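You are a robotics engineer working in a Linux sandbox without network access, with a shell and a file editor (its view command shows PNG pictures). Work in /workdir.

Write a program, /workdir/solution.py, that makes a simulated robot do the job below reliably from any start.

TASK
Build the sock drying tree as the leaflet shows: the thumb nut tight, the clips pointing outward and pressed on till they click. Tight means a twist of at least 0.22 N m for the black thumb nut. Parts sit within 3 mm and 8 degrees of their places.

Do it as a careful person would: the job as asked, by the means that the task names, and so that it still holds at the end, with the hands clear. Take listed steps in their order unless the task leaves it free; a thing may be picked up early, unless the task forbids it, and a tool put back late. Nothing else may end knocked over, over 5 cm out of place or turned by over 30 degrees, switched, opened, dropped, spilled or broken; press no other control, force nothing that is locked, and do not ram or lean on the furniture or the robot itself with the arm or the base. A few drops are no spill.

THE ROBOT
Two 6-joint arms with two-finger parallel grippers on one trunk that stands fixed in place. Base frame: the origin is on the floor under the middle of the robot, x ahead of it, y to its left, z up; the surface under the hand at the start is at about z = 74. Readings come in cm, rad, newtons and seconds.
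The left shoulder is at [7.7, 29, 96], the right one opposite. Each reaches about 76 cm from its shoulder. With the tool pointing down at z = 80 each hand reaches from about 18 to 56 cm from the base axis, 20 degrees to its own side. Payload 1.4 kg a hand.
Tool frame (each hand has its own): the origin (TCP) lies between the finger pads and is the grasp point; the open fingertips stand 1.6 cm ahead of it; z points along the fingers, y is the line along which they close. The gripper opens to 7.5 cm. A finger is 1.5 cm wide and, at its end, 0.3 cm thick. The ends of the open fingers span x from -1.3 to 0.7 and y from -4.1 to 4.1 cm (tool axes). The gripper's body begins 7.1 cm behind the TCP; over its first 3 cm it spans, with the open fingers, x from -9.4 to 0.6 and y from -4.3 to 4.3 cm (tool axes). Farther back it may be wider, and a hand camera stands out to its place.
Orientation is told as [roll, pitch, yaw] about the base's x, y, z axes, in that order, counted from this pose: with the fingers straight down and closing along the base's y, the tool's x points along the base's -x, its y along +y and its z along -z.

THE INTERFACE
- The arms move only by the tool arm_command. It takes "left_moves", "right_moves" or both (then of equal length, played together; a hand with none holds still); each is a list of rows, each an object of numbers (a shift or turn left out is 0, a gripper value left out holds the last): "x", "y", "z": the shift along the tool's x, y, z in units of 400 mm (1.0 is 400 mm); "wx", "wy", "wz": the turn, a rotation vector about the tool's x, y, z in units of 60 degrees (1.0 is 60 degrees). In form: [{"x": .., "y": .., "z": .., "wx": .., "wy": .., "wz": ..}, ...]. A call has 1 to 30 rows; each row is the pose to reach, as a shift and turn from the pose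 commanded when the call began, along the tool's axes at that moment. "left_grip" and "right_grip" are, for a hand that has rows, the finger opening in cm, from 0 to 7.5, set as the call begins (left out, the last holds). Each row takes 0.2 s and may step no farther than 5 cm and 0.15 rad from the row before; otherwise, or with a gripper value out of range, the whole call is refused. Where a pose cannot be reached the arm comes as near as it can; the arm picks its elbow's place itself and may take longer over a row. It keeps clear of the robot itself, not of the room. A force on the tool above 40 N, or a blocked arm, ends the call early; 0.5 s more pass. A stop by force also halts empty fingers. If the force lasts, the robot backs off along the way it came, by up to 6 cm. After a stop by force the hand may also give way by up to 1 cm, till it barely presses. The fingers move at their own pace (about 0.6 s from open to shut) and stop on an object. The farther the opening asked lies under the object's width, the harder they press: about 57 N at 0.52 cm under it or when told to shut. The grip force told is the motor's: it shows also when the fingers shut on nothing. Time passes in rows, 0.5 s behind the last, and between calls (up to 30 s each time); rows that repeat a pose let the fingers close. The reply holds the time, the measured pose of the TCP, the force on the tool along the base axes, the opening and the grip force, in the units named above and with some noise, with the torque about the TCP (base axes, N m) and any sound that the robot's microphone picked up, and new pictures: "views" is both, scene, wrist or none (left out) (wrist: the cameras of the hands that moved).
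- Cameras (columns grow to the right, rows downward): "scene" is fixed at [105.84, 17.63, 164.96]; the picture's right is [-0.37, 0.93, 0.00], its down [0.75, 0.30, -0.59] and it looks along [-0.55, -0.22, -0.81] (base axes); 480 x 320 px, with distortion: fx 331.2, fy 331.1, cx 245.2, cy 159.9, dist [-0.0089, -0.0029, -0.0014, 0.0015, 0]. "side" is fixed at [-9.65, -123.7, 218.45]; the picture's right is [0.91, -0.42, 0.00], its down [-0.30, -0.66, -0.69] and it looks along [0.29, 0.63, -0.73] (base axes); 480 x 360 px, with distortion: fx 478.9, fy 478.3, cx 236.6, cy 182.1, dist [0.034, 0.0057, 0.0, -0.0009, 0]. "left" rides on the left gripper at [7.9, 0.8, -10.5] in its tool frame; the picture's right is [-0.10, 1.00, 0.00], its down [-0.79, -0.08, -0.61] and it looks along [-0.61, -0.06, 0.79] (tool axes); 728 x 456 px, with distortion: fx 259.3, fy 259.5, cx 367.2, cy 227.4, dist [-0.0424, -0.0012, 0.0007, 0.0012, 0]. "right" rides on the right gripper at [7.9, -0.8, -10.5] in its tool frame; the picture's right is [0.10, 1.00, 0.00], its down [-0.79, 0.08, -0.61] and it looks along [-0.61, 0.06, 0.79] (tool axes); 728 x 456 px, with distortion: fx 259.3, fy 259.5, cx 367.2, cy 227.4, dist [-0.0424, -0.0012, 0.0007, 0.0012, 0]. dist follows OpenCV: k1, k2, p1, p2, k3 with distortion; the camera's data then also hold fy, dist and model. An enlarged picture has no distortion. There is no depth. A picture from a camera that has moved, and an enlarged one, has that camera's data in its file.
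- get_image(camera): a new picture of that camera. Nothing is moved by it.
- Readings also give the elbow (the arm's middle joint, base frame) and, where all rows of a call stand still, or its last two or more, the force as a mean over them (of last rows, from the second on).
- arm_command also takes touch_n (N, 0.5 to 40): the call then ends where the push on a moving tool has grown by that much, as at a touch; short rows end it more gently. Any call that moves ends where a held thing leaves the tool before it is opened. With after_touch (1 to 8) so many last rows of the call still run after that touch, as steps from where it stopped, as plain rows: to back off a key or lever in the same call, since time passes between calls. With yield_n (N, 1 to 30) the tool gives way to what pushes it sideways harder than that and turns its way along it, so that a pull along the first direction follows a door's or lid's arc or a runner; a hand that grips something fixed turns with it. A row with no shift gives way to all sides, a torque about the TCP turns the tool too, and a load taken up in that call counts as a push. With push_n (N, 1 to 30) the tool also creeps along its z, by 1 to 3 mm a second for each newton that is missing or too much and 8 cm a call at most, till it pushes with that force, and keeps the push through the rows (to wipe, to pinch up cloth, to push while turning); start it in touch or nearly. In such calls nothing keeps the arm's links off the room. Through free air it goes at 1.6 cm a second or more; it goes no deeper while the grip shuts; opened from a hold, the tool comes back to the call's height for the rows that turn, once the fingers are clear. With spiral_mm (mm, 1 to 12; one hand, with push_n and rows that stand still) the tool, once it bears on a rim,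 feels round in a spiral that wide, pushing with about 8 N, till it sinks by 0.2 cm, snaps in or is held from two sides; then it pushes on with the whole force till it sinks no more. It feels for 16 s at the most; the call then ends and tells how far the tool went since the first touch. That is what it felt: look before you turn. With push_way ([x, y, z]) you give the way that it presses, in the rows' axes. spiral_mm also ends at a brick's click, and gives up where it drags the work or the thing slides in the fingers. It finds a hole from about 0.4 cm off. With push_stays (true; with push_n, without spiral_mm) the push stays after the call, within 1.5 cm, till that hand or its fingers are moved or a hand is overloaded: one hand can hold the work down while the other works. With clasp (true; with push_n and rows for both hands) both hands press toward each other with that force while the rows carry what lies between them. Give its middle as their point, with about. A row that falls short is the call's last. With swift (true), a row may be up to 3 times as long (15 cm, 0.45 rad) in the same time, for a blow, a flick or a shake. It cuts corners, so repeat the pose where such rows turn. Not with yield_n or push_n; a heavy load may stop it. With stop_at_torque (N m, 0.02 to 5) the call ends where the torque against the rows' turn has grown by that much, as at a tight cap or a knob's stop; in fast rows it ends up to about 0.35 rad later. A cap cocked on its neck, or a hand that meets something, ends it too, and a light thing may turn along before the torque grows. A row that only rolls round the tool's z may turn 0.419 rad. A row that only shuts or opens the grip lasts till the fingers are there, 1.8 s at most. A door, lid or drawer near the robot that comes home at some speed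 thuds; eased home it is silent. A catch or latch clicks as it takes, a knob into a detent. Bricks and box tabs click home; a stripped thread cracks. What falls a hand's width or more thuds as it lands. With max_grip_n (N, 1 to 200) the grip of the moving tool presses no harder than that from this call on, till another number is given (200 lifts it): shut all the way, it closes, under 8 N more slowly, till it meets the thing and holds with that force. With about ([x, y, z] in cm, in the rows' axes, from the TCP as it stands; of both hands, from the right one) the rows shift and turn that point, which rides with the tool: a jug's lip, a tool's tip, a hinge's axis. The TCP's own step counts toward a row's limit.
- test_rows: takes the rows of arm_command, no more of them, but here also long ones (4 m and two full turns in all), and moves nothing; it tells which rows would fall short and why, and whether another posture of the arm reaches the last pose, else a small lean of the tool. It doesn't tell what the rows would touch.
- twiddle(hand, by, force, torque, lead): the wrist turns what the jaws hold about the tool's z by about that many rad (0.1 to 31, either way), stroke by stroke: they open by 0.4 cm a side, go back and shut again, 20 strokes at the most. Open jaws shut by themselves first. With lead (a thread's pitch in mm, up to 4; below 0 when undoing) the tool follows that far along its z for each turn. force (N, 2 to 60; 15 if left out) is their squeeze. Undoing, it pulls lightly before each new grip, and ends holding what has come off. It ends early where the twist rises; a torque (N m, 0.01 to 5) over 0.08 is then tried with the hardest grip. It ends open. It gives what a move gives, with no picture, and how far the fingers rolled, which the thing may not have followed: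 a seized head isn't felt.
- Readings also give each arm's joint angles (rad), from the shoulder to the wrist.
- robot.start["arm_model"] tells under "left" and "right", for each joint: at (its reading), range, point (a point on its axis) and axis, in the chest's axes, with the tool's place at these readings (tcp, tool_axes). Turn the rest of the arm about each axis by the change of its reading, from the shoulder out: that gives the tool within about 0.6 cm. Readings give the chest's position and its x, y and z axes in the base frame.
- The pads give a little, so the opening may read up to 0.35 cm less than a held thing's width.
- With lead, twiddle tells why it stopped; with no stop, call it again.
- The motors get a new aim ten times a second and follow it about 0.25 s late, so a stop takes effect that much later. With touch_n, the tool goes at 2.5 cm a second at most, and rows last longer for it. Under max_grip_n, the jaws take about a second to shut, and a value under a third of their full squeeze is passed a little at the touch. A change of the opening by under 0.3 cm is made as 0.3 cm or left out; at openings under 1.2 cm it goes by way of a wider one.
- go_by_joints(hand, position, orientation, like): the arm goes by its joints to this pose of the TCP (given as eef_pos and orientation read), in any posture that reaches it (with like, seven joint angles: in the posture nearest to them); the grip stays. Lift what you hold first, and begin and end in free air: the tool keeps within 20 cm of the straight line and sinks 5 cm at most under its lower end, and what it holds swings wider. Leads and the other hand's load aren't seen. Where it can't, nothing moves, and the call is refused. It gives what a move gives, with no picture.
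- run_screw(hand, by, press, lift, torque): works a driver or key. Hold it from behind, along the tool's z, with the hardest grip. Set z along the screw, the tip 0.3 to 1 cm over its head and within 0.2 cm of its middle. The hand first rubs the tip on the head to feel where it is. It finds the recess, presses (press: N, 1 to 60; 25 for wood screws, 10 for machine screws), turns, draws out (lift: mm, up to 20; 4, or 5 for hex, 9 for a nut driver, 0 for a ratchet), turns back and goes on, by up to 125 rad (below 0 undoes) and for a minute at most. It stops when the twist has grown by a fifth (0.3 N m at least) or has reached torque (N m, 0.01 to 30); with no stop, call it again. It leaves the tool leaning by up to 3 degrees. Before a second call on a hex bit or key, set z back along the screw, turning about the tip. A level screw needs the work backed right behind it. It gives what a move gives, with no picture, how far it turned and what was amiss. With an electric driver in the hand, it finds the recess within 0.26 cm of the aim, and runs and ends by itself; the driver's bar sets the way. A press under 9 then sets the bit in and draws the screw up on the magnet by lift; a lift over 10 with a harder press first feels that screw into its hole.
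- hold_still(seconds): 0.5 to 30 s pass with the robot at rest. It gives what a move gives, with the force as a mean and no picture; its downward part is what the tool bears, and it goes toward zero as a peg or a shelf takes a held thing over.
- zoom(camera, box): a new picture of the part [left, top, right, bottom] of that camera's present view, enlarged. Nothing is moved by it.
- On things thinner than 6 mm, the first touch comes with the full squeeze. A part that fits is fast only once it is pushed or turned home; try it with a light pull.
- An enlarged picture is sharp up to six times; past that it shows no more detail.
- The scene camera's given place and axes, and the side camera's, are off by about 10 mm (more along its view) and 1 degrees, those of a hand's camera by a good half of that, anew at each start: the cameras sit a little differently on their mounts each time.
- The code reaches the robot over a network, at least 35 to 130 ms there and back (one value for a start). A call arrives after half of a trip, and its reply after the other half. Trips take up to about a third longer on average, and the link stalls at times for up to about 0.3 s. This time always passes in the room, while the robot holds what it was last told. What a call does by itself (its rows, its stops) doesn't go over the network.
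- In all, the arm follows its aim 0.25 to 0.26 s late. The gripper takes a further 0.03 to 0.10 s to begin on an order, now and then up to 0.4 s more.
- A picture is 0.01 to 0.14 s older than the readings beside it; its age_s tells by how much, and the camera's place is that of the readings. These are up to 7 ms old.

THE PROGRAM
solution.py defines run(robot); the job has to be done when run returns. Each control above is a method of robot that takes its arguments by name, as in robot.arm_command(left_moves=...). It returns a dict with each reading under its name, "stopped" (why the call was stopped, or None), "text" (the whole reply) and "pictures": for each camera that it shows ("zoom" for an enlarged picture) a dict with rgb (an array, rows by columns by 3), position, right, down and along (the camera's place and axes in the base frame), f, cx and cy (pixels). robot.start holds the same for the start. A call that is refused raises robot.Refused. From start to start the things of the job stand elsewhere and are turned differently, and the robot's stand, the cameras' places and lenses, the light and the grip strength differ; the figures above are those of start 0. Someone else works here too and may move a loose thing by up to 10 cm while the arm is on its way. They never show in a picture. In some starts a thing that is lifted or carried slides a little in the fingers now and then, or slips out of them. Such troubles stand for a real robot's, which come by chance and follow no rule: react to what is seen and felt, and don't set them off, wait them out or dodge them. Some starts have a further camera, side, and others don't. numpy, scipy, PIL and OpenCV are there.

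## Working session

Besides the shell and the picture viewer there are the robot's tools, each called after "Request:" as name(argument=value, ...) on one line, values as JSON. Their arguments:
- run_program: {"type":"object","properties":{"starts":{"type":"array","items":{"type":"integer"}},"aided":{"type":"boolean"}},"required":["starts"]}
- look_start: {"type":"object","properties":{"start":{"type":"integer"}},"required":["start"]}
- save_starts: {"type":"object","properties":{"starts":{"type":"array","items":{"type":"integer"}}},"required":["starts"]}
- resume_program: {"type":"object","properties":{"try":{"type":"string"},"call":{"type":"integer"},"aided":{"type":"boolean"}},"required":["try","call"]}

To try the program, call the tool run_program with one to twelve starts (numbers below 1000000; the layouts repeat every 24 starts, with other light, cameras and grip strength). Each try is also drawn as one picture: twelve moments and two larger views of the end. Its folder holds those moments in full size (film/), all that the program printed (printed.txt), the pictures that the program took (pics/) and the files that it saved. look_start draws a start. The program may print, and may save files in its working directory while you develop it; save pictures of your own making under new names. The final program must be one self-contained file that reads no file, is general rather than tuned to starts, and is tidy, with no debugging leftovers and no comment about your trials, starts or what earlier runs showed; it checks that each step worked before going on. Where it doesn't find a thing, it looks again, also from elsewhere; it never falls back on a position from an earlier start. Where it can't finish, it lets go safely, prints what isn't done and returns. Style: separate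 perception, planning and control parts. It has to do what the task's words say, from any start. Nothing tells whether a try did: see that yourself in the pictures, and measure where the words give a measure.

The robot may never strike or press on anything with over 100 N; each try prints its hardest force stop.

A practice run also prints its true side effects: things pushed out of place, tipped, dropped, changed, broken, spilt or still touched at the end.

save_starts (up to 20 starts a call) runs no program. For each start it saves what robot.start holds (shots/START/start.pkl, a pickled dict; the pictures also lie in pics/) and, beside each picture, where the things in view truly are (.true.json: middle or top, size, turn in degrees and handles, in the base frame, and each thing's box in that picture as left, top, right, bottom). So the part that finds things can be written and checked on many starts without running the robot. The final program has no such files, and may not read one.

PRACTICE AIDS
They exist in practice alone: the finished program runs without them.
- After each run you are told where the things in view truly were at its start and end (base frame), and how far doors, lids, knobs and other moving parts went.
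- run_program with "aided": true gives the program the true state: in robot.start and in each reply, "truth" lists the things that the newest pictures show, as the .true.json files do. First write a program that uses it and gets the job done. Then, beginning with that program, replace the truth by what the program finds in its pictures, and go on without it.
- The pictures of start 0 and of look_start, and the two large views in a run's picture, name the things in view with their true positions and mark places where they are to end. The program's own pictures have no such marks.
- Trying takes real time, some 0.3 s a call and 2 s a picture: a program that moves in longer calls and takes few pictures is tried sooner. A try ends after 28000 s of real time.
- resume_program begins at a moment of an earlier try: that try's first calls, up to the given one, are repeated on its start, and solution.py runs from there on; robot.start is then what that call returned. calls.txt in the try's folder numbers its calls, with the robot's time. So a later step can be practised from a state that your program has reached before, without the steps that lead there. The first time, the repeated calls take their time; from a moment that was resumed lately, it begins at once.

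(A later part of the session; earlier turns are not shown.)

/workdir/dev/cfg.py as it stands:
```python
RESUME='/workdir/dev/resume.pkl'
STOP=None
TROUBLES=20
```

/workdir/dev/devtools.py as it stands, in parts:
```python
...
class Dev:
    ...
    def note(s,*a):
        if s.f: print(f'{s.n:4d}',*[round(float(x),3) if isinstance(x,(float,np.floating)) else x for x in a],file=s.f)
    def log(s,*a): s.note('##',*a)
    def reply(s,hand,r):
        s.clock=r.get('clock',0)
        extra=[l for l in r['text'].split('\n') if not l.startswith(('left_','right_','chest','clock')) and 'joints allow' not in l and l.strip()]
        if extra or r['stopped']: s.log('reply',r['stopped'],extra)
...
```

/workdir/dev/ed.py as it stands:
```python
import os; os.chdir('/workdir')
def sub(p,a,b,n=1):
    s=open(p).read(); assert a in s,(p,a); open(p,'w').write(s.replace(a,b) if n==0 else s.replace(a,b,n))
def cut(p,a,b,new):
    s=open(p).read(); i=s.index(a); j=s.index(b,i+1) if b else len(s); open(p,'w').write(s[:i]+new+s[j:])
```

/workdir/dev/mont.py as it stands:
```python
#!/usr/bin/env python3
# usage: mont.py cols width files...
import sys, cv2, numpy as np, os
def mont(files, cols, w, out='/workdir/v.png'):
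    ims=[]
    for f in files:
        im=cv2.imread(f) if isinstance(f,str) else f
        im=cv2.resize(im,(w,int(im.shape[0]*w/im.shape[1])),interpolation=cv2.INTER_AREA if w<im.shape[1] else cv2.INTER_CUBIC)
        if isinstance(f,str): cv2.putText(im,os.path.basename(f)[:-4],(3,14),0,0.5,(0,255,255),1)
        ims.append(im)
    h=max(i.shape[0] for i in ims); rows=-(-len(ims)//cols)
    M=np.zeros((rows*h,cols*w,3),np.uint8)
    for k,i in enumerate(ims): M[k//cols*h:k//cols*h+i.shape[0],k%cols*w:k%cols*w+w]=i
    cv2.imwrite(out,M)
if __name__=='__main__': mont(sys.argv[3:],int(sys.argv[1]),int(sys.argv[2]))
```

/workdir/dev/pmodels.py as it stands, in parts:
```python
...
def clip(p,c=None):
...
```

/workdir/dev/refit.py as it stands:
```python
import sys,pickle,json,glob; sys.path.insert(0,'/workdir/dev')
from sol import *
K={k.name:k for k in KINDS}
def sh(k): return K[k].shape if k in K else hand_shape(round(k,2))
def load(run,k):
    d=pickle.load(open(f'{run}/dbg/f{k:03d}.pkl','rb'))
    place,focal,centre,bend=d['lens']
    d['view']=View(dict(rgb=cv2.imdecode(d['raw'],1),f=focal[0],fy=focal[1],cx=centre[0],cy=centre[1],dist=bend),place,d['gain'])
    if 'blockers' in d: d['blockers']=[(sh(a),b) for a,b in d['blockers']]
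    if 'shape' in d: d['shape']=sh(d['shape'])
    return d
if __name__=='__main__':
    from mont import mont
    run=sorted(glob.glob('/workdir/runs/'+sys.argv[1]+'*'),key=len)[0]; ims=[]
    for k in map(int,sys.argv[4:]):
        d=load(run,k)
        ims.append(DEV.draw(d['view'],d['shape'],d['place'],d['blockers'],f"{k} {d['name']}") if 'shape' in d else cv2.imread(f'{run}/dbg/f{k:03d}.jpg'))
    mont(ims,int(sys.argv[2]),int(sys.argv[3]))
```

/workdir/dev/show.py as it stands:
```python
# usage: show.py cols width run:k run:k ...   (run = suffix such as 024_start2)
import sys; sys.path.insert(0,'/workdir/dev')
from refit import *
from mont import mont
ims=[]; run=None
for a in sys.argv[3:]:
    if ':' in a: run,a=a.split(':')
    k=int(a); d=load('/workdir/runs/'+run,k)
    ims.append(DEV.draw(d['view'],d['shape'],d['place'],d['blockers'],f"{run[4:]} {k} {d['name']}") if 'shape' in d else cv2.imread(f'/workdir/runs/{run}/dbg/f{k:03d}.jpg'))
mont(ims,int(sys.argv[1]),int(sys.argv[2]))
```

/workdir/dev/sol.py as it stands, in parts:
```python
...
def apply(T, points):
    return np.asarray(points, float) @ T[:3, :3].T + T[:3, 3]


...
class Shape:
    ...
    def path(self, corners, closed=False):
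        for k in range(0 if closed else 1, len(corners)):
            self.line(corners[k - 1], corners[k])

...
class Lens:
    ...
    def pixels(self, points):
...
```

```bash
cd /workdir && ls runs | tail -3 && grep -E '##|fallen' runs/030_start13/dbg/log.txt | grep -vE 'checkpoint|## turn|## press|## offset|## nut |## thing' | cut -c1-170 | head -150
```

```text
028_start8
029_start13
030_start13
1701 ## reply None ['stops so far: 1, the hardest at 43 N']
1702 ## reply None ['stops so far: 1, the hardest at 43 N']
1703 ## reply None ['stops so far: 1, the hardest at 43 N']
1704 ## reply None ['stops so far: 1, the hardest at 43 N']
1706 fit 765 fallen arm OK seen 27.6 out 0.99 det 1.00 col 1.00 at [50.05 -9.45 74.14] yaw -143.5 tilt 1.0 d [52.86 45.74  2.81] [-13.48 -11.99 177.88]
1706 ## grasp arm left [39.49 46.25 74.7 ] cost 1.63 pitch 5.0 skew 0.0
1707 ## reply None ['stops so far: 1, the hardest at 43 N']
1708 ## reply None ['stops so far: 1, the hardest at 43 N']
1710 ## surplus arm [39.49 46.25 74.7 ]
1710 ## TROUBLE the arm is not as it was seen ['build', 'advance', 'take', 'approach']
1711 ## reply None ['stops so far: 1, the hardest at 43 N']
1711 ## grasp arm left [51.91 44.28 74.7 ] cost 1.637 pitch 5.0 skew 0.0
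1712 ## reply None ['stops so far: 1, the hardest at 43 N']
1713 ## gone arm [51.91 44.28 74.7 ]
1713 ## TROUBLE the arm is not as it was seen ['build', 'advance', 'take', 'approach']
1714 ## reply None ['stops so far: 1, the hardest at 43 N']
1715 ## reply None ['stops so far: 1, the hardest at 43 N']
1718 fit 771 fallen arm OK seen 43.7 out 0.99 det 0.97 col 1.00 at [57.82 44.61 74.76] yaw -128.8 tilt 91.4 d [60.77 59.71  8.98] [ 104.01  -65.84 -119.18]
1719 ## reply None ['stops so far: 1, the hardest at 43 N']
1721 ## reply None ['stops so far: 1, the hardest at 43 N']
1722 ## grasp arm left [54.7  41.88 74.65] cost -3.355 pitch 90.0 skew 0.0
1723 ## reply None ['stops so far: 1, the hardest at 43 N']
1726 ## reply None ['stops so far: 1, the hardest at 43 N']
1727 ## reply None ['stops so far: 1, the hardest at 43 N']
1728 ## reply None ['stops so far: 1, the hardest at 43 N']
1729 ## reply None ['stops so far: 1, the hardest at 43 N']
1730 ## reply None ['stops so far: 1, the hardest at 43 N']
1731 ## reply None ['stops so far: 1, the hardest at 43 N']
1731 ## gripped 1.16 of 1.25
1732 ## reply None ['stops so far: 1, the hardest at 43 N']
1733 ## put down arm [54.  45.  74.7] 180.0
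1734 ## reply None ['stops so far: 1, the hardest at 43 N']
1737 ## reply None ['stops so far: 1, the hardest at 43 N']
1738 ## reply None ['stops so far: 1, the hardest at 43 N']
1739 ## reply None ['stops so far: 1, the hardest at 43 N']
1740 ## reply None ['stops so far: 1, the hardest at 43 N']
1741 ## reply None ['stops so far: 1, the hardest at 43 N']
1743 fit 781 fallen arm OK seen 30.0 out 0.98 det 0.98 col 0.99 at [58.28 44.9  74.68] yaw 176.4 tilt 89.5 d [ 1.74 -6.82 15.13] [-89.55  -6.4    8.09]
1744 ## reply None ['stops so far: 1, the hardest at 43 N']
1746 ## reply None ['stops so far: 1, the hardest at 43 N']
1747 ## grasp arm left [54.18 45.95 74.61] cost -2.362 pitch 90.0 skew 0.0
1748 ## reply None ['stops so far: 1, the hardest at 43 N']
1751 ## reply None ['stops so far: 1, the hardest at 43 N']
1752 ## reply None ['stops so far: 1, the hardest at 43 N']
1753 ## reply None ['stops so far: 1, the hardest at 43 N']
1754 ## reply None ['stops so far: 1, the hardest at 43 N']
1754 ## gripped 1.3 of 1.25
1755 ## reply None ['stops so far: 1, the hardest at 43 N']
1756 ## put down arm [54.  45.  74.7] 180.0
1757 ## reply None ['stops so far: 1, the hardest at 43 N']
1760 ## reply None ['stops so far: 1, the hardest at 43 N']
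1761 ## reply None ['stops so far: 1, the hardest at 43 N']
1762 ## reply None ['stops so far: 1, the hardest at 43 N']
1763 ## reply None ['stops so far: 1, the hardest at 43 N']
1764 ## reply None ['stops so far: 1, the hardest at 43 N']
1766 fit 791 fallen arm OK seen 31.3 out 0.99 det 0.98 col 0.97 at [58.35 44.9  74.76] yaw 176.9 tilt 89.6 d [ 3.76 -7.86 15.98] [-89.56  -7.52   7.86]
1767 ## reply None ['stops so far: 1, the hardest at 43 N']
1769 ## reply None ['stops so far: 1, the hardest at 43 N']
1770 ## grasp arm left [54.19 45.86 74.7 ] cost -2.36 pitch 90.0 skew 0.0
1771 ## reply None ['stops so far: 1, the hardest at 43 N']
1774 ## reply None ['stops so far: 1, the hardest at 43 N']
1775 ## reply None ['stops so far: 1, the hardest at 43 N']
1776 ## reply None ['stops so far: 1, the hardest at 43 N']
1777 ## reply None ['stops so far: 1, the hardest at 43 N']
1778 ## reply None ['stops so far: 1, the hardest at 43 N']
1779 ## reply None ['stops so far: 1, the hardest at 43 N']
1780 ## reply None ['stops so far: 1, the hardest at 43 N']
1780 ## gripped 1.28 of 1.25
1781 ## reply None ['stops so far: 1, the hardest at 43 N']
1782 ## put down arm [54.  45.  74.7] 180.0
1783 ## reply None ['stops so far: 1, the hardest at 43 N']
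1786 ## reply None ['stops so far: 1, the hardest at 43 N']
1787 ## reply None ['stops so far: 1, the hardest at 43 N']
1788 ## reply None ['stops so far: 1, the hardest at 43 N']
1789 ## reply None ['stops so far: 1, the hardest at 43 N']
1790 ## reply None ['stops so far: 1, the hardest at 43 N']
1791 ## grasp arm right [ 46.77 -11.9   74.88] cost 1.725 pitch 5.0 skew 0.0
1792 ## reply None ['stops so far: 1, the hardest at 43 N']
1793 ## reply None ['stops so far: 1, the hardest at 43 N']
1796 ## reply None ['stops so far: 1, the hardest at 43 N']
1797 ## reply None ['stops so far: 1, the hardest at 43 N']
1798 ## reply None ['stops so far: 1, the hardest at 43 N']
1799 ## reply None ['stops so far: 1, the hardest at 43 N']
1799 ## gripped 1.11 of 1.16
1800 ## reply None ['stops so far: 1, the hardest at 43 N']
1801 ## mount arm right [34.46 -3.41 86.68] -170.527 strain 0.057
1802 ## reply None ['stops so far: 1, the hardest at 43 N']
1805 ## reply None ['stops so far: 1, the hardest at 43 N']
1806 ## reply None ['stops so far: 1, the hardest at 43 N']
1807 ## reply None ['stops so far: 1, the hardest at 43 N']
1808 ## reply None ['stops so far: 1, the hardest at 43 N']
1809 ## reply None ['stops so far: 1, the hardest at 43 N']
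1812 ## reply None ['stops so far: 1, the hardest at 43 N']
1815 ## reply None ['stops so far: 1, the hardest at 43 N']
1818 ## reply None ['stops so far: 1, the hardest at 43 N']
1819 ## reply None ['stops so far: 1, the hardest at 43 N']
1821 ## confirm arm Fit(place=array([[-0.99,  0.16,  0.  , 34.49],
1821 ## grasp arm left [53.97 44.3  74.7 ] cost 1.893 pitch 10.0 skew 0.0
1822 ## reply None ['stops so far: 1, the hardest at 43 N']
1823 ## reply None ['stops so far: 1, the hardest at 43 N']
1826 ## reply None ['stops so far: 1, the hardest at 43 N']
1827 ## reply None ['stops so far: 1, the hardest at 43 N']
1828 ## reply None ['stops so far: 1, the hardest at 43 N']
1829 ## reply None ['stops so far: 1, the hardest at 43 N']
1830 ## reply None ['stops so far: 1, the hardest at 43 N']
1830 ## gripped 1.1 of 1.16
1831 ## reply None ['stops so far: 1, the hardest at 43 N']
1832 ## mount arm left [35.17 -1.7  86.67] 129.45 strain 0.001
1833 ## reply None ['stops so far: 1, the hardest at 43 N']
1834 ## reply None ['stops so far: 1, the hardest at 43 N']
1837 ## reply None ['stops so far: 1, the hardest at 43 N']
1838 ## reply None ['stops so far: 1, the hardest at 43 N']
1839 ## reply None ['stops so far: 1, the hardest at 43 N']
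1840 ## reply None ['stops so far: 1, the hardest at 43 N']
1843 ## reply None ['stops so far: 1, the hardest at 43 N']
1846 ## reply None ['stops so far: 1, the hardest at 43 N']
1849 ## reply None ['stops so far: 1, the hardest at 43 N']
1850 ## reply None ['stops so far: 1, the hardest at 43 N']
1852 ## confirm arm Fit(place=array([[-0.64, -0.77, -0.  , 35.2 ],
1852 ## grasp arm left [37.62 41.42 74.7 ] cost 4.252 pitch 20.0 skew 0.0
1853 ## reply None ['stops so far: 1, the hardest at 43 N']
1857 ## reply None ['stops so far: 1, the hardest at 43 N']
1858 ## reply None ['stops so far: 1, the hardest at 43 N']
1859 ## reply None ['stops so far: 1, the hardest at 43 N']
1860 ## reply None ['stops so far: 1, the hardest at 43 N']
1860 ## gripped 1.1 of 1.16
1861 ## reply None ['stops so far: 1, the hardest at 43 N']
1862 ## mount arm left [37.03 -1.27 86.69] 69.386 strain 0.326
1863 ## reply None ['stops so far: 1, the hardest at 43 N']
1866 ## reply None ['stops so far: 1, the hardest at 43 N']
1867 ## reply None ['stops so far: 1, the hardest at 43 N']
1868 ## reply None ['stops so far: 1, the hardest at 43 N']
1871 ## reply None ['stops so far: 1, the hardest at 43 N']
1874 ## reply None ['stops so far: 1, the hardest at 43 N']
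1877 ## reply None ['stops so far: 1, the hardest at 43 N']
1878 ## reply None ['stops so far: 1, the hardest at 43 N']
1880 ## confirm arm Fit(place=array([[ 0.36, -0.93, -0.01, 37.06],
1880 ## grasp arm left [72.23 32.18 74.7 ] cost 8.301 pitch 45.0 skew 0.0
1881 ## reply None ['stops so far: 1, the hardest at 43 N']
1884 ## reply None ['stops so far: 1, the hardest at 43 N']
1885 ## reply None ['stops so far: 1, the hardest at 43 N']
1886 ## reply None ['stops so far: 1, the hardest at 43 N']
1886 ## gripped 1.1 of 1.16
1887 ## reply None ['stops so far: 1, the hardest at 43 N']
1888 ## put down arm [57.  33.  74.7] 100.0
1889 ## reply None ['stops so far: 1, the hardest at 43 N']
1890 ## gone clip [ 42.49 -51.7   74.6 ]
1890 ## gone thumb nut [ 40.29 -36.19  75.2 ]
1892 ## reply None ['stops so far: 1, the hardest at 43 N']
1893 ## reply None ['stops so far: 1, the hardest at 43 N']
```

```bash
cd /workdir && python3 - <<'E'
import sys; sys.path.insert(0,'dev')
from ed import *
sub('dev/devtools.py',"('left_','right_','chest','clock')","('left_','right_','chest','clock','stops so far')")
sub('dev/devtools.py',"else x for x in a]","else 'seen' if type(x).__name__=='Fit' else x for x in a]")
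E
awk '$1>=1890' runs/030_start13/dbg/log.txt | grep -E '##|fallen|thumb nut' | grep -vE 'checkpoint|## turn|## press|## offset|## nut |## thing|stops so far: 1, the hardest at 43 N.\]|glance|confirm' | cut -c1-150 | head -130
```

```text
1890 ## gone clip [ 42.49 -51.7   74.6 ]
1890 ## gone thumb nut [ 40.29 -36.19  75.2 ]
1896 ## grasp arm left [56.85 33.19 74.7 ] cost 2.265 pitch 15.0 skew 0.0
1900 ## surplus clamp collar [39.48 40.85 74.6 ]
1908 ## gripped 1.1 of 1.16
1910 ## mount arm left [37.61 -4.51 86.72] -49.246 strain 0.336
1931 ## grasp clamp collar left [39.4  45.38 74.6 ] cost 0.912 pitch 15.0 skew 0.0
1940 ## gripped 2.88 of 3.0
1942 ## mount clamp collar left [36.33 -3.11 88.14] -79.515 strain 0.015
1970 ## TROUBLE no thumb nut is to be seen ['build', 'advance', 'loose']
1974 fit 878 fallen thumb nut BAD seen 10.8 out 0.53 det 0.60 col 0.48 at [25.25 -9.52 89.04] yaw 31.8 tilt 84.3 d [-18.47 -20.1   12.01] [-23.88  81.
1975 fit 879 fallen clip OK seen 21.4 out 0.99 det 0.96 col 1.00 at [ 48.88 -37.62  73.67] yaw -25.2 tilt 0.5 d [-1.97  7.1  -6.04] [  2.17  12.1  -25
1978 fit 881 fallen thumb nut OK seen 16.3 out 0.86 det 0.86 col 1.00 at [30.74 45.16 84.65] yaw 65.5 tilt 27.5 d [  23.5  -169.63   99.47] [-24.43  1
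1980 fit 882 thumb nut BAD seen 17.4 out 0.25 det 0.26 col 0.00 at [30.72 45.13 84.67] yaw 65.6 tilt 27.5 d [-0.23 -0.25  0.26] [-0.02 -0.02 -0.02]
1980 fit 883 thumb nut moved BAD seen 17.4 out 0.29 det 0.28 col 0.00 at [30.73 45.13 84.67] yaw 66.2 tilt 27.5 d [-0.14 -0.26  0.24] [ 0.01 -0.02  0.
1981 fit 884 fallen thumb nut BAD seen 17.3 out 0.25 det 0.28 col 0.00 at [30.74 45.22 84.65] yaw 88.9 tilt 23.7 d [-0.   -4.83  1.37] [-18.65  18.38 
1981 ## TROUBLE the thumb nut is not as it was seen ['build', 'rescue']
1991 fit 889 new thumb nut OK seen 5.5 out 0.95 det 0.93 col 0.38 at [29.34 -3.6  74.01] yaw 0.0 tilt 0.0 d [54.23 -2.01  0.05] [-0.01  0.04  0.  ]
1992 fit 890 new thumb nut BAD seen 13.7 out 0.48 det 0.52 col 0.34 at [23.57 31.99 74.01] yaw 0.0 tilt 0.0 d [ -0.34 -11.63   0.11] [0.03 0.01 0.  ]
1995 fit 892 fallen thumb nut OK seen 14.9 out 0.70 det 0.70 col 1.00 at [31.6  47.32 83.94] yaw 114.7 tilt 28.0 d [  24.91 -149.43   92.39] [-18.03  
1999 ## gone clip [ 48.76 -35.8   74.6 ]
2000 fit 896 fallen thumb nut OK seen 18.2 out 0.96 det 0.77 col 1.00 at [ 35.49 -28.15  75.69] yaw -100.0 tilt 85.1 d [5.89 8.4  9.86] [ 84.78  42.49
2003 fit 897 thumb nut OK seen 17.8 out 0.86 det 0.88 col 0.55 at [ 35.43 -28.    75.72] yaw -107.1 tilt 86.3 d [-0.64  1.44  0.32] [ 3.46  5.14 -0.33
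2004 fit 898 fallen thumb nut OK seen 18.2 out 0.97 det 0.80 col 0.62 at [ 35.08 -29.95  74.78] yaw 110.6 tilt 51.9 d [ 1.08 -8.11  1.75] [-30.51  52.
2006 fit 899 thumb nut OK seen 15.7 out 0.84 det 0.88 col 0.52 at [ 35.46 -28.03  75.76] yaw -114.6 tilt 87.0 d [0.1  0.08 0.3 ] [ 3.56  6.35 -0.62]
2007 fit 900 fallen thumb nut OK seen 15.6 out 0.99 det 0.99 col 0.94 at [ 35.6  -28.05  75.51] yaw -116.7 tilt 89.6 d [ 6.33 10.8   8.81] [ 84.52  59
2007 ## TROUBLE the thumb nut is not as it was seen ['build', 'rescue']
2010 fit 901 thumb nut OK seen 17.3 out 0.81 det 0.85 col 0.60 at [ 35.51 -27.98  75.65] yaw -119.4 tilt 89.8 d [-0.88  0.75  1.46] [0.85 1.53 0.18]
2011 fit 902 fallen thumb nut OK seen 15.4 out 0.88 det 0.88 col 0.91 at [ 35.1  -29.91  74.99] yaw 46.2 tilt 78.3 d [ 0.27 -7.9   5.76] [-61.91  50.8
2011 ## TROUBLE the thumb nut is not as it was seen ['build', 'rescue']
2014 fit 903 thumb nut OK seen 11.2 out 0.88 det 0.88 col 0.87 at [ 35.04 -29.94  75.07] yaw 49.1 tilt 78.2 d [-0.65 -0.3   0.92] [1.14 3.47 0.78]
2015 fit 904 fallen thumb nut OK seen 15.9 out 0.87 det 0.89 col 1.00 at [ 36.45 -27.35  73.77] yaw -101.3 tilt 96.5 d [10.63 14.45 -3.41] [ 90.67  56
2017 fit 905 thumb nut OK seen 16.0 out 0.69 det 0.54 col 0.64 at [ 34.86 -30.3   74.99] yaw 49.3 tilt 79.1 d [-1.99 -3.78 -0.76] [-0.69  0.87 -0.32]
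2017 fit 906 thumb nut moved BAD seen 16.0 out 0.76 det 0.65 col 0.55 at [ 34.81 -30.19  75.03] yaw 45.3 tilt 78.3 d [-2.45 -2.65 -0.36] [-0.09  0.25 
2018 fit 907 fallen thumb nut OK seen 15.4 out 0.99 det 0.99 col 0.92 at [ 34.77 -30.09  75.56] yaw 49.4 tilt 91.4 d [ -5.52 -11.89  14.73] [-62.01  7
2018 ## TROUBLE the thumb nut is not as it was seen ['build', 'rescue']
2021 fit 908 thumb nut OK seen 17.9 out 0.76 det 0.80 col 0.62 at [ 34.71 -30.12  75.51] yaw 46.5 tilt 91.6 d [-0.66 -0.27 -0.28] [-0.43 -0.65  0.25]
2021 fit 909 thumb nut moved OK seen 17.7 out 0.99 det 0.87 col 0.61 at [ 34.76 -30.08  75.56] yaw 53.8 tilt 91.2 d [-0.2   0.11  0.19] [1.33 2.64 3.8
2022 fit 910 fallen thumb nut OK seen 18.2 out 0.88 det 0.80 col 0.67 at [ 34.79 -28.4   74.22] yaw -52.0 tilt 45.0 d [-3.69  5.66 -1.19] [ 11.    45.
2024 fit 911 thumb nut OK seen 11.2 out 0.90 det 0.90 col 0.86 at [ 34.67 -30.34  75.55] yaw 53.5 tilt 91.4 d [-0.78 -2.49 -0.1 ] [-0.13  0.11 -0.43]
2025 fit 912 fallen thumb nut OK seen 11.1 out 0.99 det 0.99 col 0.98 at [ 34.75 -30.16  75.43] yaw 101.5 tilt 88.0 d [ -3.63 -10.65  10.91] [-29.08  
2025 ## TROUBLE the thumb nut is not as it was seen ['build', 'rescue']
2028 fit 913 thumb nut OK seen 17.4 out 0.99 det 0.99 col 0.66 at [ 34.66 -30.12  75.47] yaw 102.3 tilt 87.8 d [-0.96  0.41  0.63] [-0.99 -3.04  0.12]
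2029 fit 914 fallen thumb nut OK seen 15.4 out 0.91 det 0.92 col 0.99 at [ 35.27 -29.8   74.49] yaw 68.6 tilt 79.0 d [ 1.19 -7.74  1.8 ] [-52.51  64.5
2031 fit 915 thumb nut OK seen 11.1 out 1.00 det 1.00 col 0.95 at [ 34.67 -30.27  75.42] yaw 101.1 tilt 88.0 d [-0.4  -1.35 -0.38] [-0.53 -0.73 -0.17]
2031 ## grasp thumb nut right [ 35.14 -29.06  75.49] cost 10.198 pitch 70.0 skew 0.0
2034 fit 917 thumb nut OK seen 16.0 out 1.00 det 1.00 col 0.60 at [ 34.51 -30.23  75.46] yaw 100.4 tilt 88.1 d [-1.82 -0.48  0.15] [-0.51 -0.64 -0.1 ]
2035 fit 918 fallen thumb nut OK seen 15.4 out 0.92 det 0.92 col 0.95 at [ 34.71 -29.92  75.12] yaw 68.7 tilt 79.9 d [-3.89 -8.49  8.27] [-45.14  70.9
2040 ## gripped 3.25 of 3.35
2042 fit 919 held thumb nut OK seen 13.7 out 1.00 det 0.99 col 0.53 at [ 34.54 -30.26  78.65] yaw 100.3 tilt 88.0 d [-0.3  -0.8   0.68] [ 0.35 -0.16 -
2042 ## put down thumb nut [ 39.  -30.   75.2] 0.0
2046 fit 922 held thumb nut OK seen 13.8 out 1.00 det 1.00 col 0.55 at [ 38.45 -29.81  77.82] yaw -1.9 tilt 20.1 d [-0.15  0.35 -0.17] [ 0.17  0.07 -0
2051 fit 923 thumb nut OK seen 18.2 out 1.00 det 1.00 col 1.00 at [ 39.05 -30.13  73.86] yaw 0.4 tilt 0.3 d [ 0.82 -1.76 -1.41] [-0.03  0.33  0.04]
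2051 ## grasp thumb nut right [ 39.22 -30.12  75.2 ] cost 3.539 pitch 0.0 skew 0.0
2054 fit 925 thumb nut OK seen 15.5 out 0.98 det 0.99 col 0.79 at [ 39.07 -30.17  73.99] yaw 0.3 tilt 0.2 d [-1.44 -0.48 -0.04] [-0.04  0.2  -0.01]
2055 fit 926 fallen thumb nut OK seen 16.9 out 0.98 det 0.98 col 0.85 at [ 39.09 -30.15  76.59] yaw -13.7 tilt 179.9 d [-0.91 -0.11 25.97] [-179.9    
2058 ## gripped 3.25 of 3.35
2060 fit 927 held thumb nut OK seen 13.2 out 1.00 det 1.00 col 1.00 at [ 38.94 -30.18  77.05] yaw 0.4 tilt 0.7 d [-0.16  0.18  0.14] [ 0.46  0.16 -0.0
2060 ## mount thumb nut right [36.32 -3.   90.55] 130.623 strain 1.794
2064 fit 930 held thumb nut OK seen 13.3 out 1.00 det 0.93 col 1.00 at [33.34 -5.55 94.72] yaw 130.4 tilt 0.7 d [ 0.16 -0.22  0.06] [-0.26 -0.02  0.  
2071 fit 932 held thumb nut OK seen 13.3 out 1.00 det 0.95 col 1.00 at [36.32 -3.05 92.75] yaw 130.7 tilt 0.2 d [ 0.16 -0.2   0.14] [-0.21 -0.03  0.  
2074 fit 934 held thumb nut OK seen 13.3 out 1.00 det 0.93 col 1.00 at [36.44 -3.26 91.05] yaw 130.7 tilt 0.2 d [ 0.13 -0.21  0.17] [-0.24 -0.05  0.  
2077 fit 936 held thumb nut OK seen 13.3 out 1.00 det 0.95 col 1.00 at [36.44 -3.25 91.04] yaw 131.2 tilt 0.1 d [ 0.19 -0.26  0.19] [-0.35  0.07  0.01
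2081 fit 938 thumb nut OK seen 15.7 out 1.00 det 0.91 col 1.00 at [36.47 -3.22 90.99] yaw 130.7 tilt 0.9 d [ 1.08 -0.86  4.96] [ 0.13 -0.95 -0.01]
2081 ## stroke right 3.84
2083 fit 939 thumb nut OK seen 15.7 out 0.99 det 0.89 col 0.91 at [36.53 -3.24 91.02] yaw 130.6 tilt 0.8 d [ 0.7  -0.34  0.82] [-0.08 -0.03 -0.03]
2105 fit 940 thumb nut OK seen 16.4 out 0.92 det 0.91 col 1.00 at [36.58 -3.26 91.02] yaw 130.6 tilt 0.8 d [ 0.95 -0.39  0.25] [ 0.03 -0.07 -0.05]
2126 fit 941 thumb nut OK seen 16.4 out 0.92 det 0.91 col 1.00 at [36.57 -3.28 90.94] yaw 130.6 tilt 0.7 d [ 0.33 -0.29 -0.74] [-0.07  0.01 -0.02]
2147 fit 942 thumb nut OK seen 16.4 out 0.93 det 0.93 col 0.96 at [36.53 -3.22 90.84] yaw 130.7 tilt 0.7 d [-0.28  0.32 -1.14] [0.01 0.06 0.02]
2168 fit 943 thumb nut OK seen 16.4 out 0.92 det 0.91 col 1.00 at [36.5  -3.17 90.8 ] yaw 130.7 tilt 0.7 d [-0.43  0.66 -0.7 ] [0.07 0.08 0.04]
2189 fit 944 thumb nut OK seen 16.4 out 0.92 det 0.92 col 1.00 at [36.51 -3.23 90.76] yaw 130.6 tilt 0.6 d [-0.2  -0.23 -0.53] [-0.03  0.09 -0.01]
2210 fit 945 thumb nut OK seen 16.4 out 0.91 det 0.90 col 1.00 at [36.53 -3.23 90.67] yaw 130.7 tilt 0.6 d [ 0.08 -0.12 -1.08] [-0.07  0.09 -0.  ]
2231 fit 946 thumb nut OK seen 16.3 out 0.93 det 0.94 col 0.94 at [36.48 -3.16 90.59] yaw 130.7 tilt 0.5 d [-0.55  0.49 -1.12] [0.   0.13 0.04]
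2252 fit 947 thumb nut OK seen 16.3 out 0.93 det 0.92 col 0.97 at [36.49 -3.17 90.53] yaw 130.7 tilt 0.5 d [-0.27  0.16 -0.98] [0.03 0.07 0.01]
2273 fit 948 thumb nut OK seen 16.4 out 0.94 det 0.93 col 1.00 at [36.51 -3.17 90.5 ] yaw 130.7 tilt 0.5 d [-0.07  0.04 -0.56] [-0.01  0.04  0.  ]
2295 fit 949 thumb nut OK seen 16.4 out 0.93 det 0.91 col 1.00 at [36.51 -3.22 90.42] yaw 130.6 tilt 0.5 d [-0.06 -0.44 -0.96] [-0.07  0.08 -0.02]
2305 fit 950 thumb nut OK seen 16.4 out 0.94 det 0.95 col 0.98 at [36.48 -3.2  90.42] yaw 130.7 tilt 0.4 d [-0.45 -0.13 -0.35] [-0.04  0.11  0.  ]
2306 ## grasp clip left [48.21 24.25 74.6 ] cost 1.222 pitch 0.0 skew 0.0
2314 ## gripped 1.2 of 1.25
2316 ## mount clip left [40.05  6.61 87.18] 68.926 strain 0.589
2349 ## TROUBLE the clip did not click ['build', 'advance', 'mount', 'press_till_click']
2350 ## put down clip [48.  24.  74.6] 0.0
2358 ## grasp clip right [ 53.69 -18.4   74.61] cost 1.445 pitch 5.0 skew 0.0
2365 ## gripped 1.2 of 1.25
2367 ## mount clip right [ 42.96 -11.14  87.18] -50.353 strain 0.59
2394 ## grasp clip left [47.89 23.87 74.6 ] cost 1.206 pitch 0.0 skew 0.0
2402 ## gripped 1.2 of 1.25
2404 ## mount clip left [40.09  6.66 87.04] 68.778 strain 0.577
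2435 ## TROUBLE the clip did not click ['build', 'advance', 'mount', 'press_till_click']
2436 ## put down clip [48.  24.  74.6] 0.0
2444 ## grasp clip right [ 49.12 -41.36  74.61] cost 1.601 pitch 5.0 skew 0.0
2452 ## gripped 1.19 of 1.25
2454 ## mount clip right [29.53  4.78 87.21] 130.637 strain 0.683
2455 ## reply stopped in row 10 (right hand): the held thing left the tool; the commanded pose is now the measured one ['heard: thud', 'stops so far: 
2455 ## TROUBLE the clip slipped out of the right hand ['build', 'advance', 'mount', 'travel', 'travel', 'follow', '_send']
2461 ## grasp clip right [ 46.41 -29.74  74.6 ] cost 1.642 pitch 10.0 skew 0.0
2468 ## gripped 1.19 of 1.25
2470 ## mount clip right [29.53  4.78 87.21] 130.636 strain 0.619
2498 ## grasp clip left [48.05 24.01 74.6 ] cost 1.197 pitch 0.0 skew 0.0
2507 ## gripped 1.21 of 1.25
2509 ## mount clip left [40.1   6.59 87.18] 69.136 strain 0.576
2540 ## TROUBLE the clip did not click ['build', 'advance', 'mount', 'press_till_click']
2541 ## put down clip [48.  24.  74.6] 0.0
2549 ## grasp clip right [ 41.93 -51.83  74.6 ] cost 1.801 pitch 5.0 skew 0.0
2558 ## gripped 1.21 of 1.25
2560 ## mount clip right [26.1  -4.92 87.28] -170.26 strain 0.074
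2587 ## grasp clip left [47.92 24.04 74.6 ] cost 1.239 pitch 0.0 skew 0.0
2594 ## gripped 1.19 of 1.25
2596 ## mount clip left [39.91  6.64 87.16] 70.021 strain 0.61
2627 ## TROUBLE the clip did not click ['build', 'advance', 'mount', 'press_till_click']
2628 ## put down clip [48.  24.  74.6] 0.0
2636 ## grasp clip right [ 62.31 -13.59  74.6 ] cost 3.112 pitch 25.0 skew 0.0
2645 ## gripped 1.19 of 1.25
2647 ## mount clip right [46.56 -1.22 87.16] 10.737 strain 0.022
2671 ## grasp clip left [47.95 24.09 74.6 ] cost 1.238 pitch 0.0 skew 0.0
2679 ## gripped 1.2 of 1.25
2681 ## mount clip left [39.79  6.68 87.01] 70.636 strain 0.574
2712 ## TROUBLE the clip did not click ['build', 'advance', 'mount', 'press_till_click']
2713 ## put down clip [48.  24.  74.6] 0.0
2721 ## grasp clip left [47.8  24.08 74.6 ] cost 3.306 pitch 25.0 skew 0.0
2728 ## gripped 1.18 of 1.25
2730 ## mount clip left [ 32.95 -13.    87.35] -108.947 strain 0.163
2763 ## TROUBLE the clip did not click ['build', 'advance', 'mount', 'press_till_click']
2764 ## put down clip [48.  24.  74.6] 80.0
2773 ## grasp clip left [47.85 23.99 74.6 ] cost 2.749 pitch 5.0 skew 0.0
2782 ## gripped 1.2 of 1.25
2784 ## mount clip left [39.91  6.78 87.12] 70.261 strain 0.352
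2818 ## TROUBLE the clip did not click ['build', 'advance', 'mount', 'press_till_click']
2819 ## put down clip [39.  27.  74.6] 160.0
2828 ## grasp clip left [39.06 26.98 74.6 ] cost 3.929 pitch 10.0 skew 0.0
```

```bash
cd /workdir && awk '$1>=1752 && $1<=1766 || $1>=1778 && $1<=1791' runs/030_start13/dbg/log.txt | grep -vE 'stops so far' | cut -c1-190; awk '$1>=2326 && $1<=2349' runs/030_start13/dbg/log.txt | grep -E 'offset|press' | cut -c1-190;  awk '$1>=2380 && $1<=2392' runs/030_start13/dbg/log.txt | grep -E 'offset|press' | cut -c1-190; python3 dev/show.py 3 500 030_start13:788 791 798 799 900 907 912 881 889
```

```text
1752 ease l [54.15 45.87 76.86] miss [-1.3 -9.5 -2.7  4.1  0.5  1.7] F [-3.  -0.9  0.6] T [0.   0.02 0.02] w 2.99
1752 settle [-1.78  0.15 -5.27] [-0.16  0.41  0.18]
1753 ease l [53.94 45.9  76.15] miss [-0.3 -0.6  8.9 -9.9  3.3 -0.5] F [-1.9 -0.1  0.2] T [-0.01 -0.01 -0.02] w 2.99
1753 settle [ 0.37 -0.19  1.86] [-0.18  0.02 -0.03]
1754 ## gripped 1.3 of 1.25
1755 move l [53.8  45.91 78.74] miss [ 1.8 18.1  1.8 -8.2 -1.   1.6] F [ 0.1 -0.3 -0.4] T [ 0.02 -0.03  0.01] w 1.3
1756 fit 786 held arm OK seen 27.4 out 0.92 det 0.87 col 0.99 at [58.12 45.1  77.22] yaw 177.7 tilt 89.2 d [0.19 0.5  0.1 ] [ 0.39  0.11 -0.27]
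1756 ## put down arm [54.  45.  74.7] 180.0
1757 move l [53.57 43.63 79.15] miss [ 0.  -0.6  4.5  5.1 -3.5 -1.8] F [-1.4  1.   0.4] T [-0.01 -0.01 -0.04] w 1.3
1758 glance 787 []
1759 fit 788 held arm OK seen 27.4 out 0.96 det 0.93 col 0.99 at [57.87 44.56 77.79] yaw -179.7 tilt 31.3 d [-0.14 -0.01 -0.1 ] [ 0.67 -0.02  0.19]
1760 move l [54.11 43.88 76.85] miss [ 3.6 -1.4 -9.8 -4.6 -2.7  5.4] F [-1.6  0.2  1.1] T [-0.02  0.02 -0.03] w 1.3
1761 ease l [53.9  43.62 75.68] miss [-0.5  1.  -2.3 -3.4 -8.1 -0.8] F [ 1.7 -0.5  0.6] T [-0.02  0.   -0.03] w 1.3
1763 move l [53.09 41.46 76.65] miss [-2.5 11.6  1.7  4.2 -6.6 -7. ] F [ 2.   0.2 -0.7] T [-0.09 -0.03 -0.05] w 2.1
1764 move l [52.7  41.5  79.47] miss [ 0.2 12.8  5.7  1.   0.9 -0.9] F [0.7 0.  0. ] T [-0.01 -0.01 -0.02] w 2.1
1765 fit 789 arm OK seen 38.0 out 0.82 det 0.63 col 0.81 at [58.17 45.69 73.95] yaw 178.8 tilt 0.1 d [-0.75  8.05 -0.51] [-0.02  0.09 -1.06]
1765 fit 790 arm moved OK seen 38.0 out 0.82 det 0.62 col 0.81 at [58.17 45.69 73.95] yaw 178.8 tilt 0.1 d [-0.74  8.06 -0.53] [-0.02  0.09 -1.06]
1766 fit 791 fallen arm OK seen 31.3 out 0.99 det 0.98 col 0.97 at [58.35 44.9  74.76] yaw 176.9 tilt 89.6 d [ 3.76 -7.86 15.98] [-89.56  -7.52   7.86]
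1766 ## checkpoint 1766 sim 3314 real 1538
1778 ease l [54.19 45.74 76.57] miss [-3.5  1.1 -8.8  2.   3.9 -1.6] F [2.1 1.  0.4] T [ 0.04 -0.04 -0.02] w 2.96
1778 settle [-2.16  0.63 -1.59] [-0.27  0.21  0.08]
1779 ease l [54.   45.85 76.4 ] miss [ 1.4  2.8 -5.6  2.2 -1.4 -3.2] F [ 0.   1.  -0.2] T [-0.02 -0.01  0.  ] w 2.96
1779 settle [-0.32 -0.39  0.07] [ 0.12  0.02 -0.24]
1780 ## gripped 1.28 of 1.25
1781 move l [54.05 45.86 80.  ] miss [ 0.6 -1.6  3.3 -5.3  0.2 -0.6] F [ 0.8  0.8 -1.6] T [ 0.02  0.   -0.01] w 1.28
1782 fit 796 held arm OK seen 27.4 out 0.93 det 0.86 col 0.99 at [58.26 45.11 78.32] yaw 178.2 tilt 88.7 d [-0.53  0.48 -0.31] [ 0.83  0.42 -0.12]
1782 ## put down arm [54.  45.  74.7] 180.0
1783 move l [53.92 43.55 79.47] miss [  2.4 -11.6  10.5  -8.7 -13.1   5.3] F [-3.6  1.   0.7] T [-0.05  0.   -0.01] w 1.28
1784 glance 797 []
1785 fit 798 held arm OK seen 26.9 out 0.97 det 0.93 col 0.99 at [58.15 44.57 78.03] yaw 179.9 tilt 31.6 d [ 0.26 -0.09 -0.  ] [ 0.27 -0.01  0.11]
1786 move l [53.98 43.61 76.8 ] miss [  1.7  -8.3   8.1 -13.7  -4.3   4.2] F [-1.   0.6  1.5] T [-0.06  0.06 -0.03] w 1.28
1787 ease l [53.78 43.48 75.85] miss [  0.5  -8.3   8.2   2.  -12.1  -4.7] F [-2.7 -0.2  0.8] T [-0.03 -0.04  0.02] w 1.28
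1789 move l [53.06 41.51 76.84] miss [-0.3 13.6 -1.6  1.9 -0.1  1.2] F [ 0.5 -0.6 -1.7] T [-0.07 -0.02 -0.01] w 2.08
1790 move l [52.86 41.55 79.99] miss [ 0.7  5.1  5.8 -3.4 -0.3  1.4] F [ 1.   0.8 -0.1] T [-0.03  0.01  0.01] w 2.08
1791 fit 799 arm OK seen 35.0 out 0.99 det 0.98 col 0.99 at [58.06 44.18 74.  ] yaw 178.4 tilt 0.0 d [ 0.41 -7.18 -0.04] [-0.    0.01 -1.53]
1791 ## checkpoint 1791 sim 3369 real 1572
1791 ## grasp arm right [ 46.77 -11.9   74.88] cost 1.725 pitch 5.0 skew 0.0
2327 ## offset [-0.01 -0.03  1.46] [0.03 0.25 0.39] Fit(place=array([[ 0.36, -0.93,  0.01, 36.99],
2330 ## offset [ 0.03 -0.04 -0.07] [ 0.08  0.08 -0.2 ] Fit(place=array([[ 0.36, -0.93,  0.01, 36.91],
2333 ## offset [ 0.07  0.01 -0.15] [ 0.16 -0.16  0.28] Fit(place=array([[ 0.36, -0.93,  0.01, 36.94],
2334 ## press 6 [-0.2  0.2  3.4] [ 0.04  0.16 -0.22] 
2335 ## press 8 [0.5 0.3 5.9] [-0.03  0.07 -0.23] 
2336 ## press 10 [0.4 0.8 7.4] [ 0.05  0.19 -0.27] 
2337 ## press 12 [ 1.5  0.7 10.3] [-0.01  0.11 -0.31] 
2338 ## press 14 [-1.  -0.4  9.6] [-0.01  0.21 -0.34] 
2339 ## press 16 [-0.8  0.4 11.5] [-0.08  0.14 -0.41] 
2340 ## press 18 [-0.2  0.4 13.9] [-0.07  0.15 -0.45] 
2341 ## press 20 [-1.3  0.  15.4] [-0.1   0.14 -0.47] 
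2342 ## press 22 [ 0.7 -0.9 19.1] [-0.04  0.19 -0.51] 
2343 ## press 24 [-0.9  1.5 20.2] [-0.08  0.17 -0.55] 
2344 ## press 26 [ 0.1  0.  23.3] [-0.22  0.25 -0.74] 
2345 ## press 28 [-0.5  0.6 22.9] [-0.34  0.24 -0.77] 
2346 ## press 30 [ 0.6 -0.2 25.5] [-0.24  0.34 -0.83] 
2347 ## press 32 [ 0.8 -0.2 25.8] [-0.36  0.26 -1.15] 
2349 ## TROUBLE the clip did not click ['build', 'advance', 'mount', 'press_till_click']
2380 ## offset [0.09 0.07 0.07] [0.33 0.1  0.02] Fit(place=array([[ 0.65,  0.76,  0.01, 37.53],
2383 ## offset [0.06 0.06 0.1 ] [ 0.5  -0.12 -0.02] Fit(place=array([[ 0.65,  0.76,  0.02, 37.51],
2384 ## press 6 [-0.7  0.2  4.7] [ 0.13 -0.03  0.06] 
2385 ## press 8 [1.  1.3 8.5] [ 0.11 -0.01  0.01] 
2386 ## press 10 [-0.2  0.2  8.2] [ 0.12 -0.09 -0.04] 
2387 ## press 12 [-0.1  0.1 10.5] [ 0.05 -0.01 -0.07] 
2388 ## press 14 [-0.4 -0.1 12.2] [ 0.13 -0.15 -0.16] heard: snap
```

View /workdir/v.png

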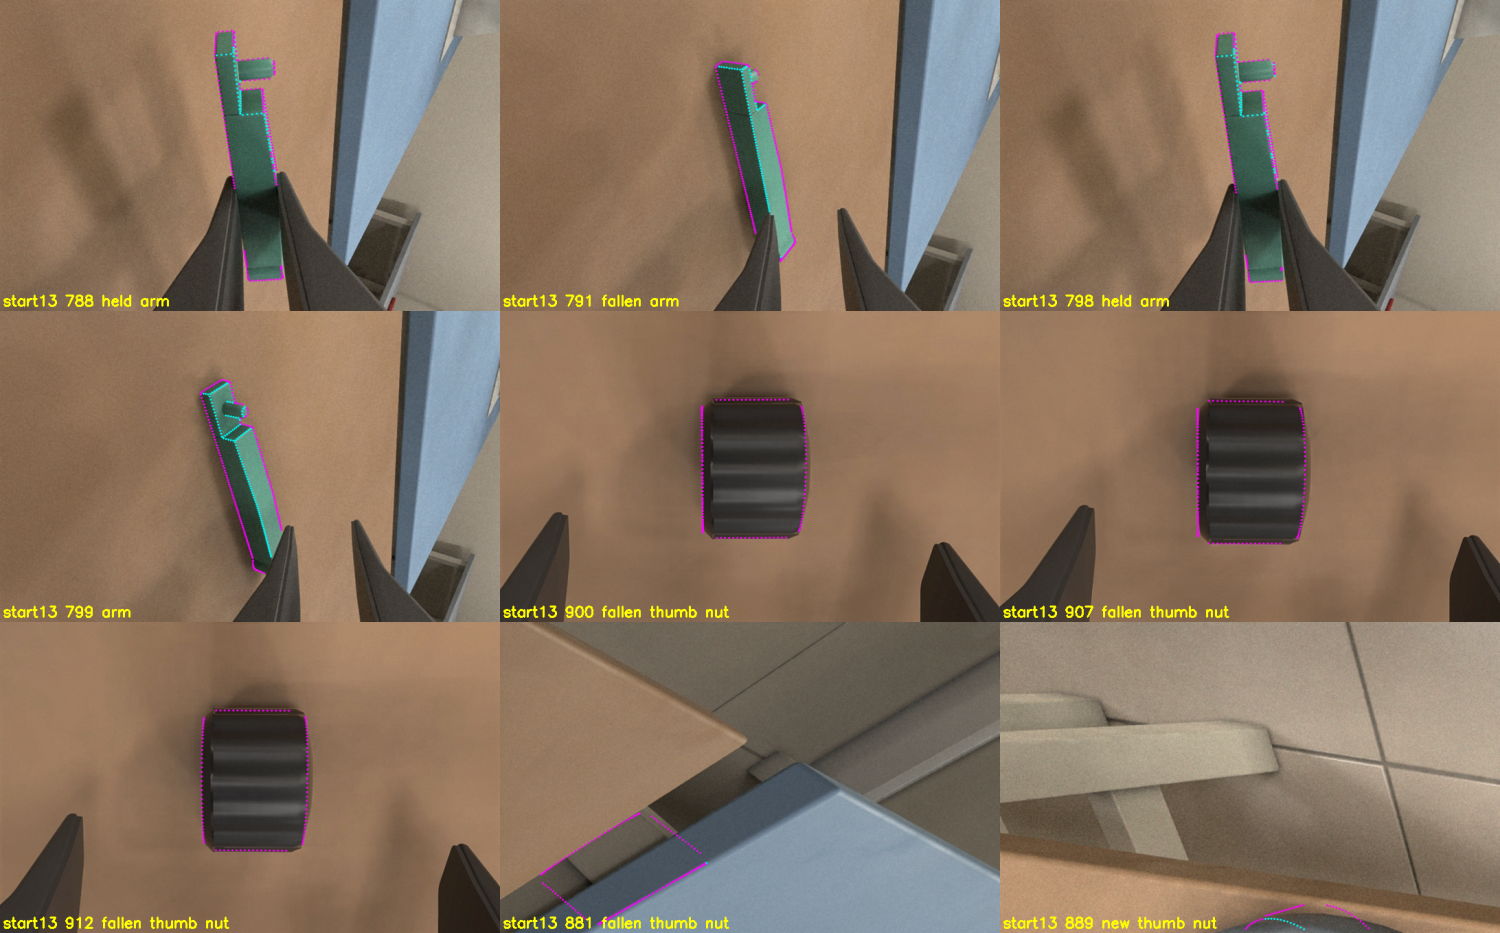

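```bash
cd /workdir && cat dev/refit.py && cat > /tmp/t2.py <<'E'
import sys,re; sys.path.insert(0,'/workdir/dev')
from refit import *
rows=[]
for run,ks in (('029_start13',(425,544,742,728,732)),):
  for k in ks:
    d=load('/workdir/runs/'+run,k); v=d['view']; P=d['place']
    xs=np.arange(1.5,3.5,.01); ims=[]
    for face in ('top','+','-'):
        t=np.arange(0,1.4,.01)
        X,T=np.meshgrid(xs,t)
        pts=np.stack([X,T-.7,0*X+1.157],-1) if face=='top' else np.stack([X,0*X+(.66 if face=='+' else -.66),1.27-T],-1)
        px=v.pixels(apply(P,pts)).astype(np.float32)
        ims.append(cv2.remap(v.rgb,px,None,cv2.INTER_LINEAR))
    rows.append(np.vstack(ims))
cv2.imwrite('v.png',(np.clip(np.hstack(rows),0,1)*255)[:,:,::-1])
E
python3 /tmp/t2.py
```

```text
import sys,pickle,json,glob; sys.path.insert(0,'/workdir/dev')
from sol import *
K={k.name:k for k in KINDS}
def sh(k): return K[k].shape if k in K else hand_shape(round(k,2))
def load(run,k):
    d=pickle.load(open(f'{run}/dbg/f{k:03d}.pkl','rb'))
    place,focal,centre,bend=d['lens']
    d['view']=View(dict(rgb=cv2.imdecode(d['raw'],1),f=focal[0],fy=focal[1],cx=centre[0],cy=centre[1],dist=bend),place,d['gain'])
    if 'blockers' in d: d['blockers']=[(sh(a),b) for a,b in d['blockers']]
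    if 'shape' in d: d['shape']=sh(d['shape'])
    return d
if __name__=='__main__':
    from mont import mont
    run=sorted(glob.glob('/workdir/runs/'+sys.argv[1]+'*'),key=len)[0]; ims=[]
    for k in map(int,sys.argv[4:]):
        d=load(run,k)
        ims.append(DEV.draw(d['view'],d['shape'],d['place'],d['blockers'],f"{k} {d['name']}") if 'shape' in d else cv2.imread(f'{run}/dbg/f{k:03d}.jpg'))
    mont(ims,int(sys.argv[2]),int(sys.argv[3]))[ WARN:0@0.327] global loadsave.cpp:1063 imwrite_ Unsupported depth image for selected encoder is fallbacked to CV_8U.
```

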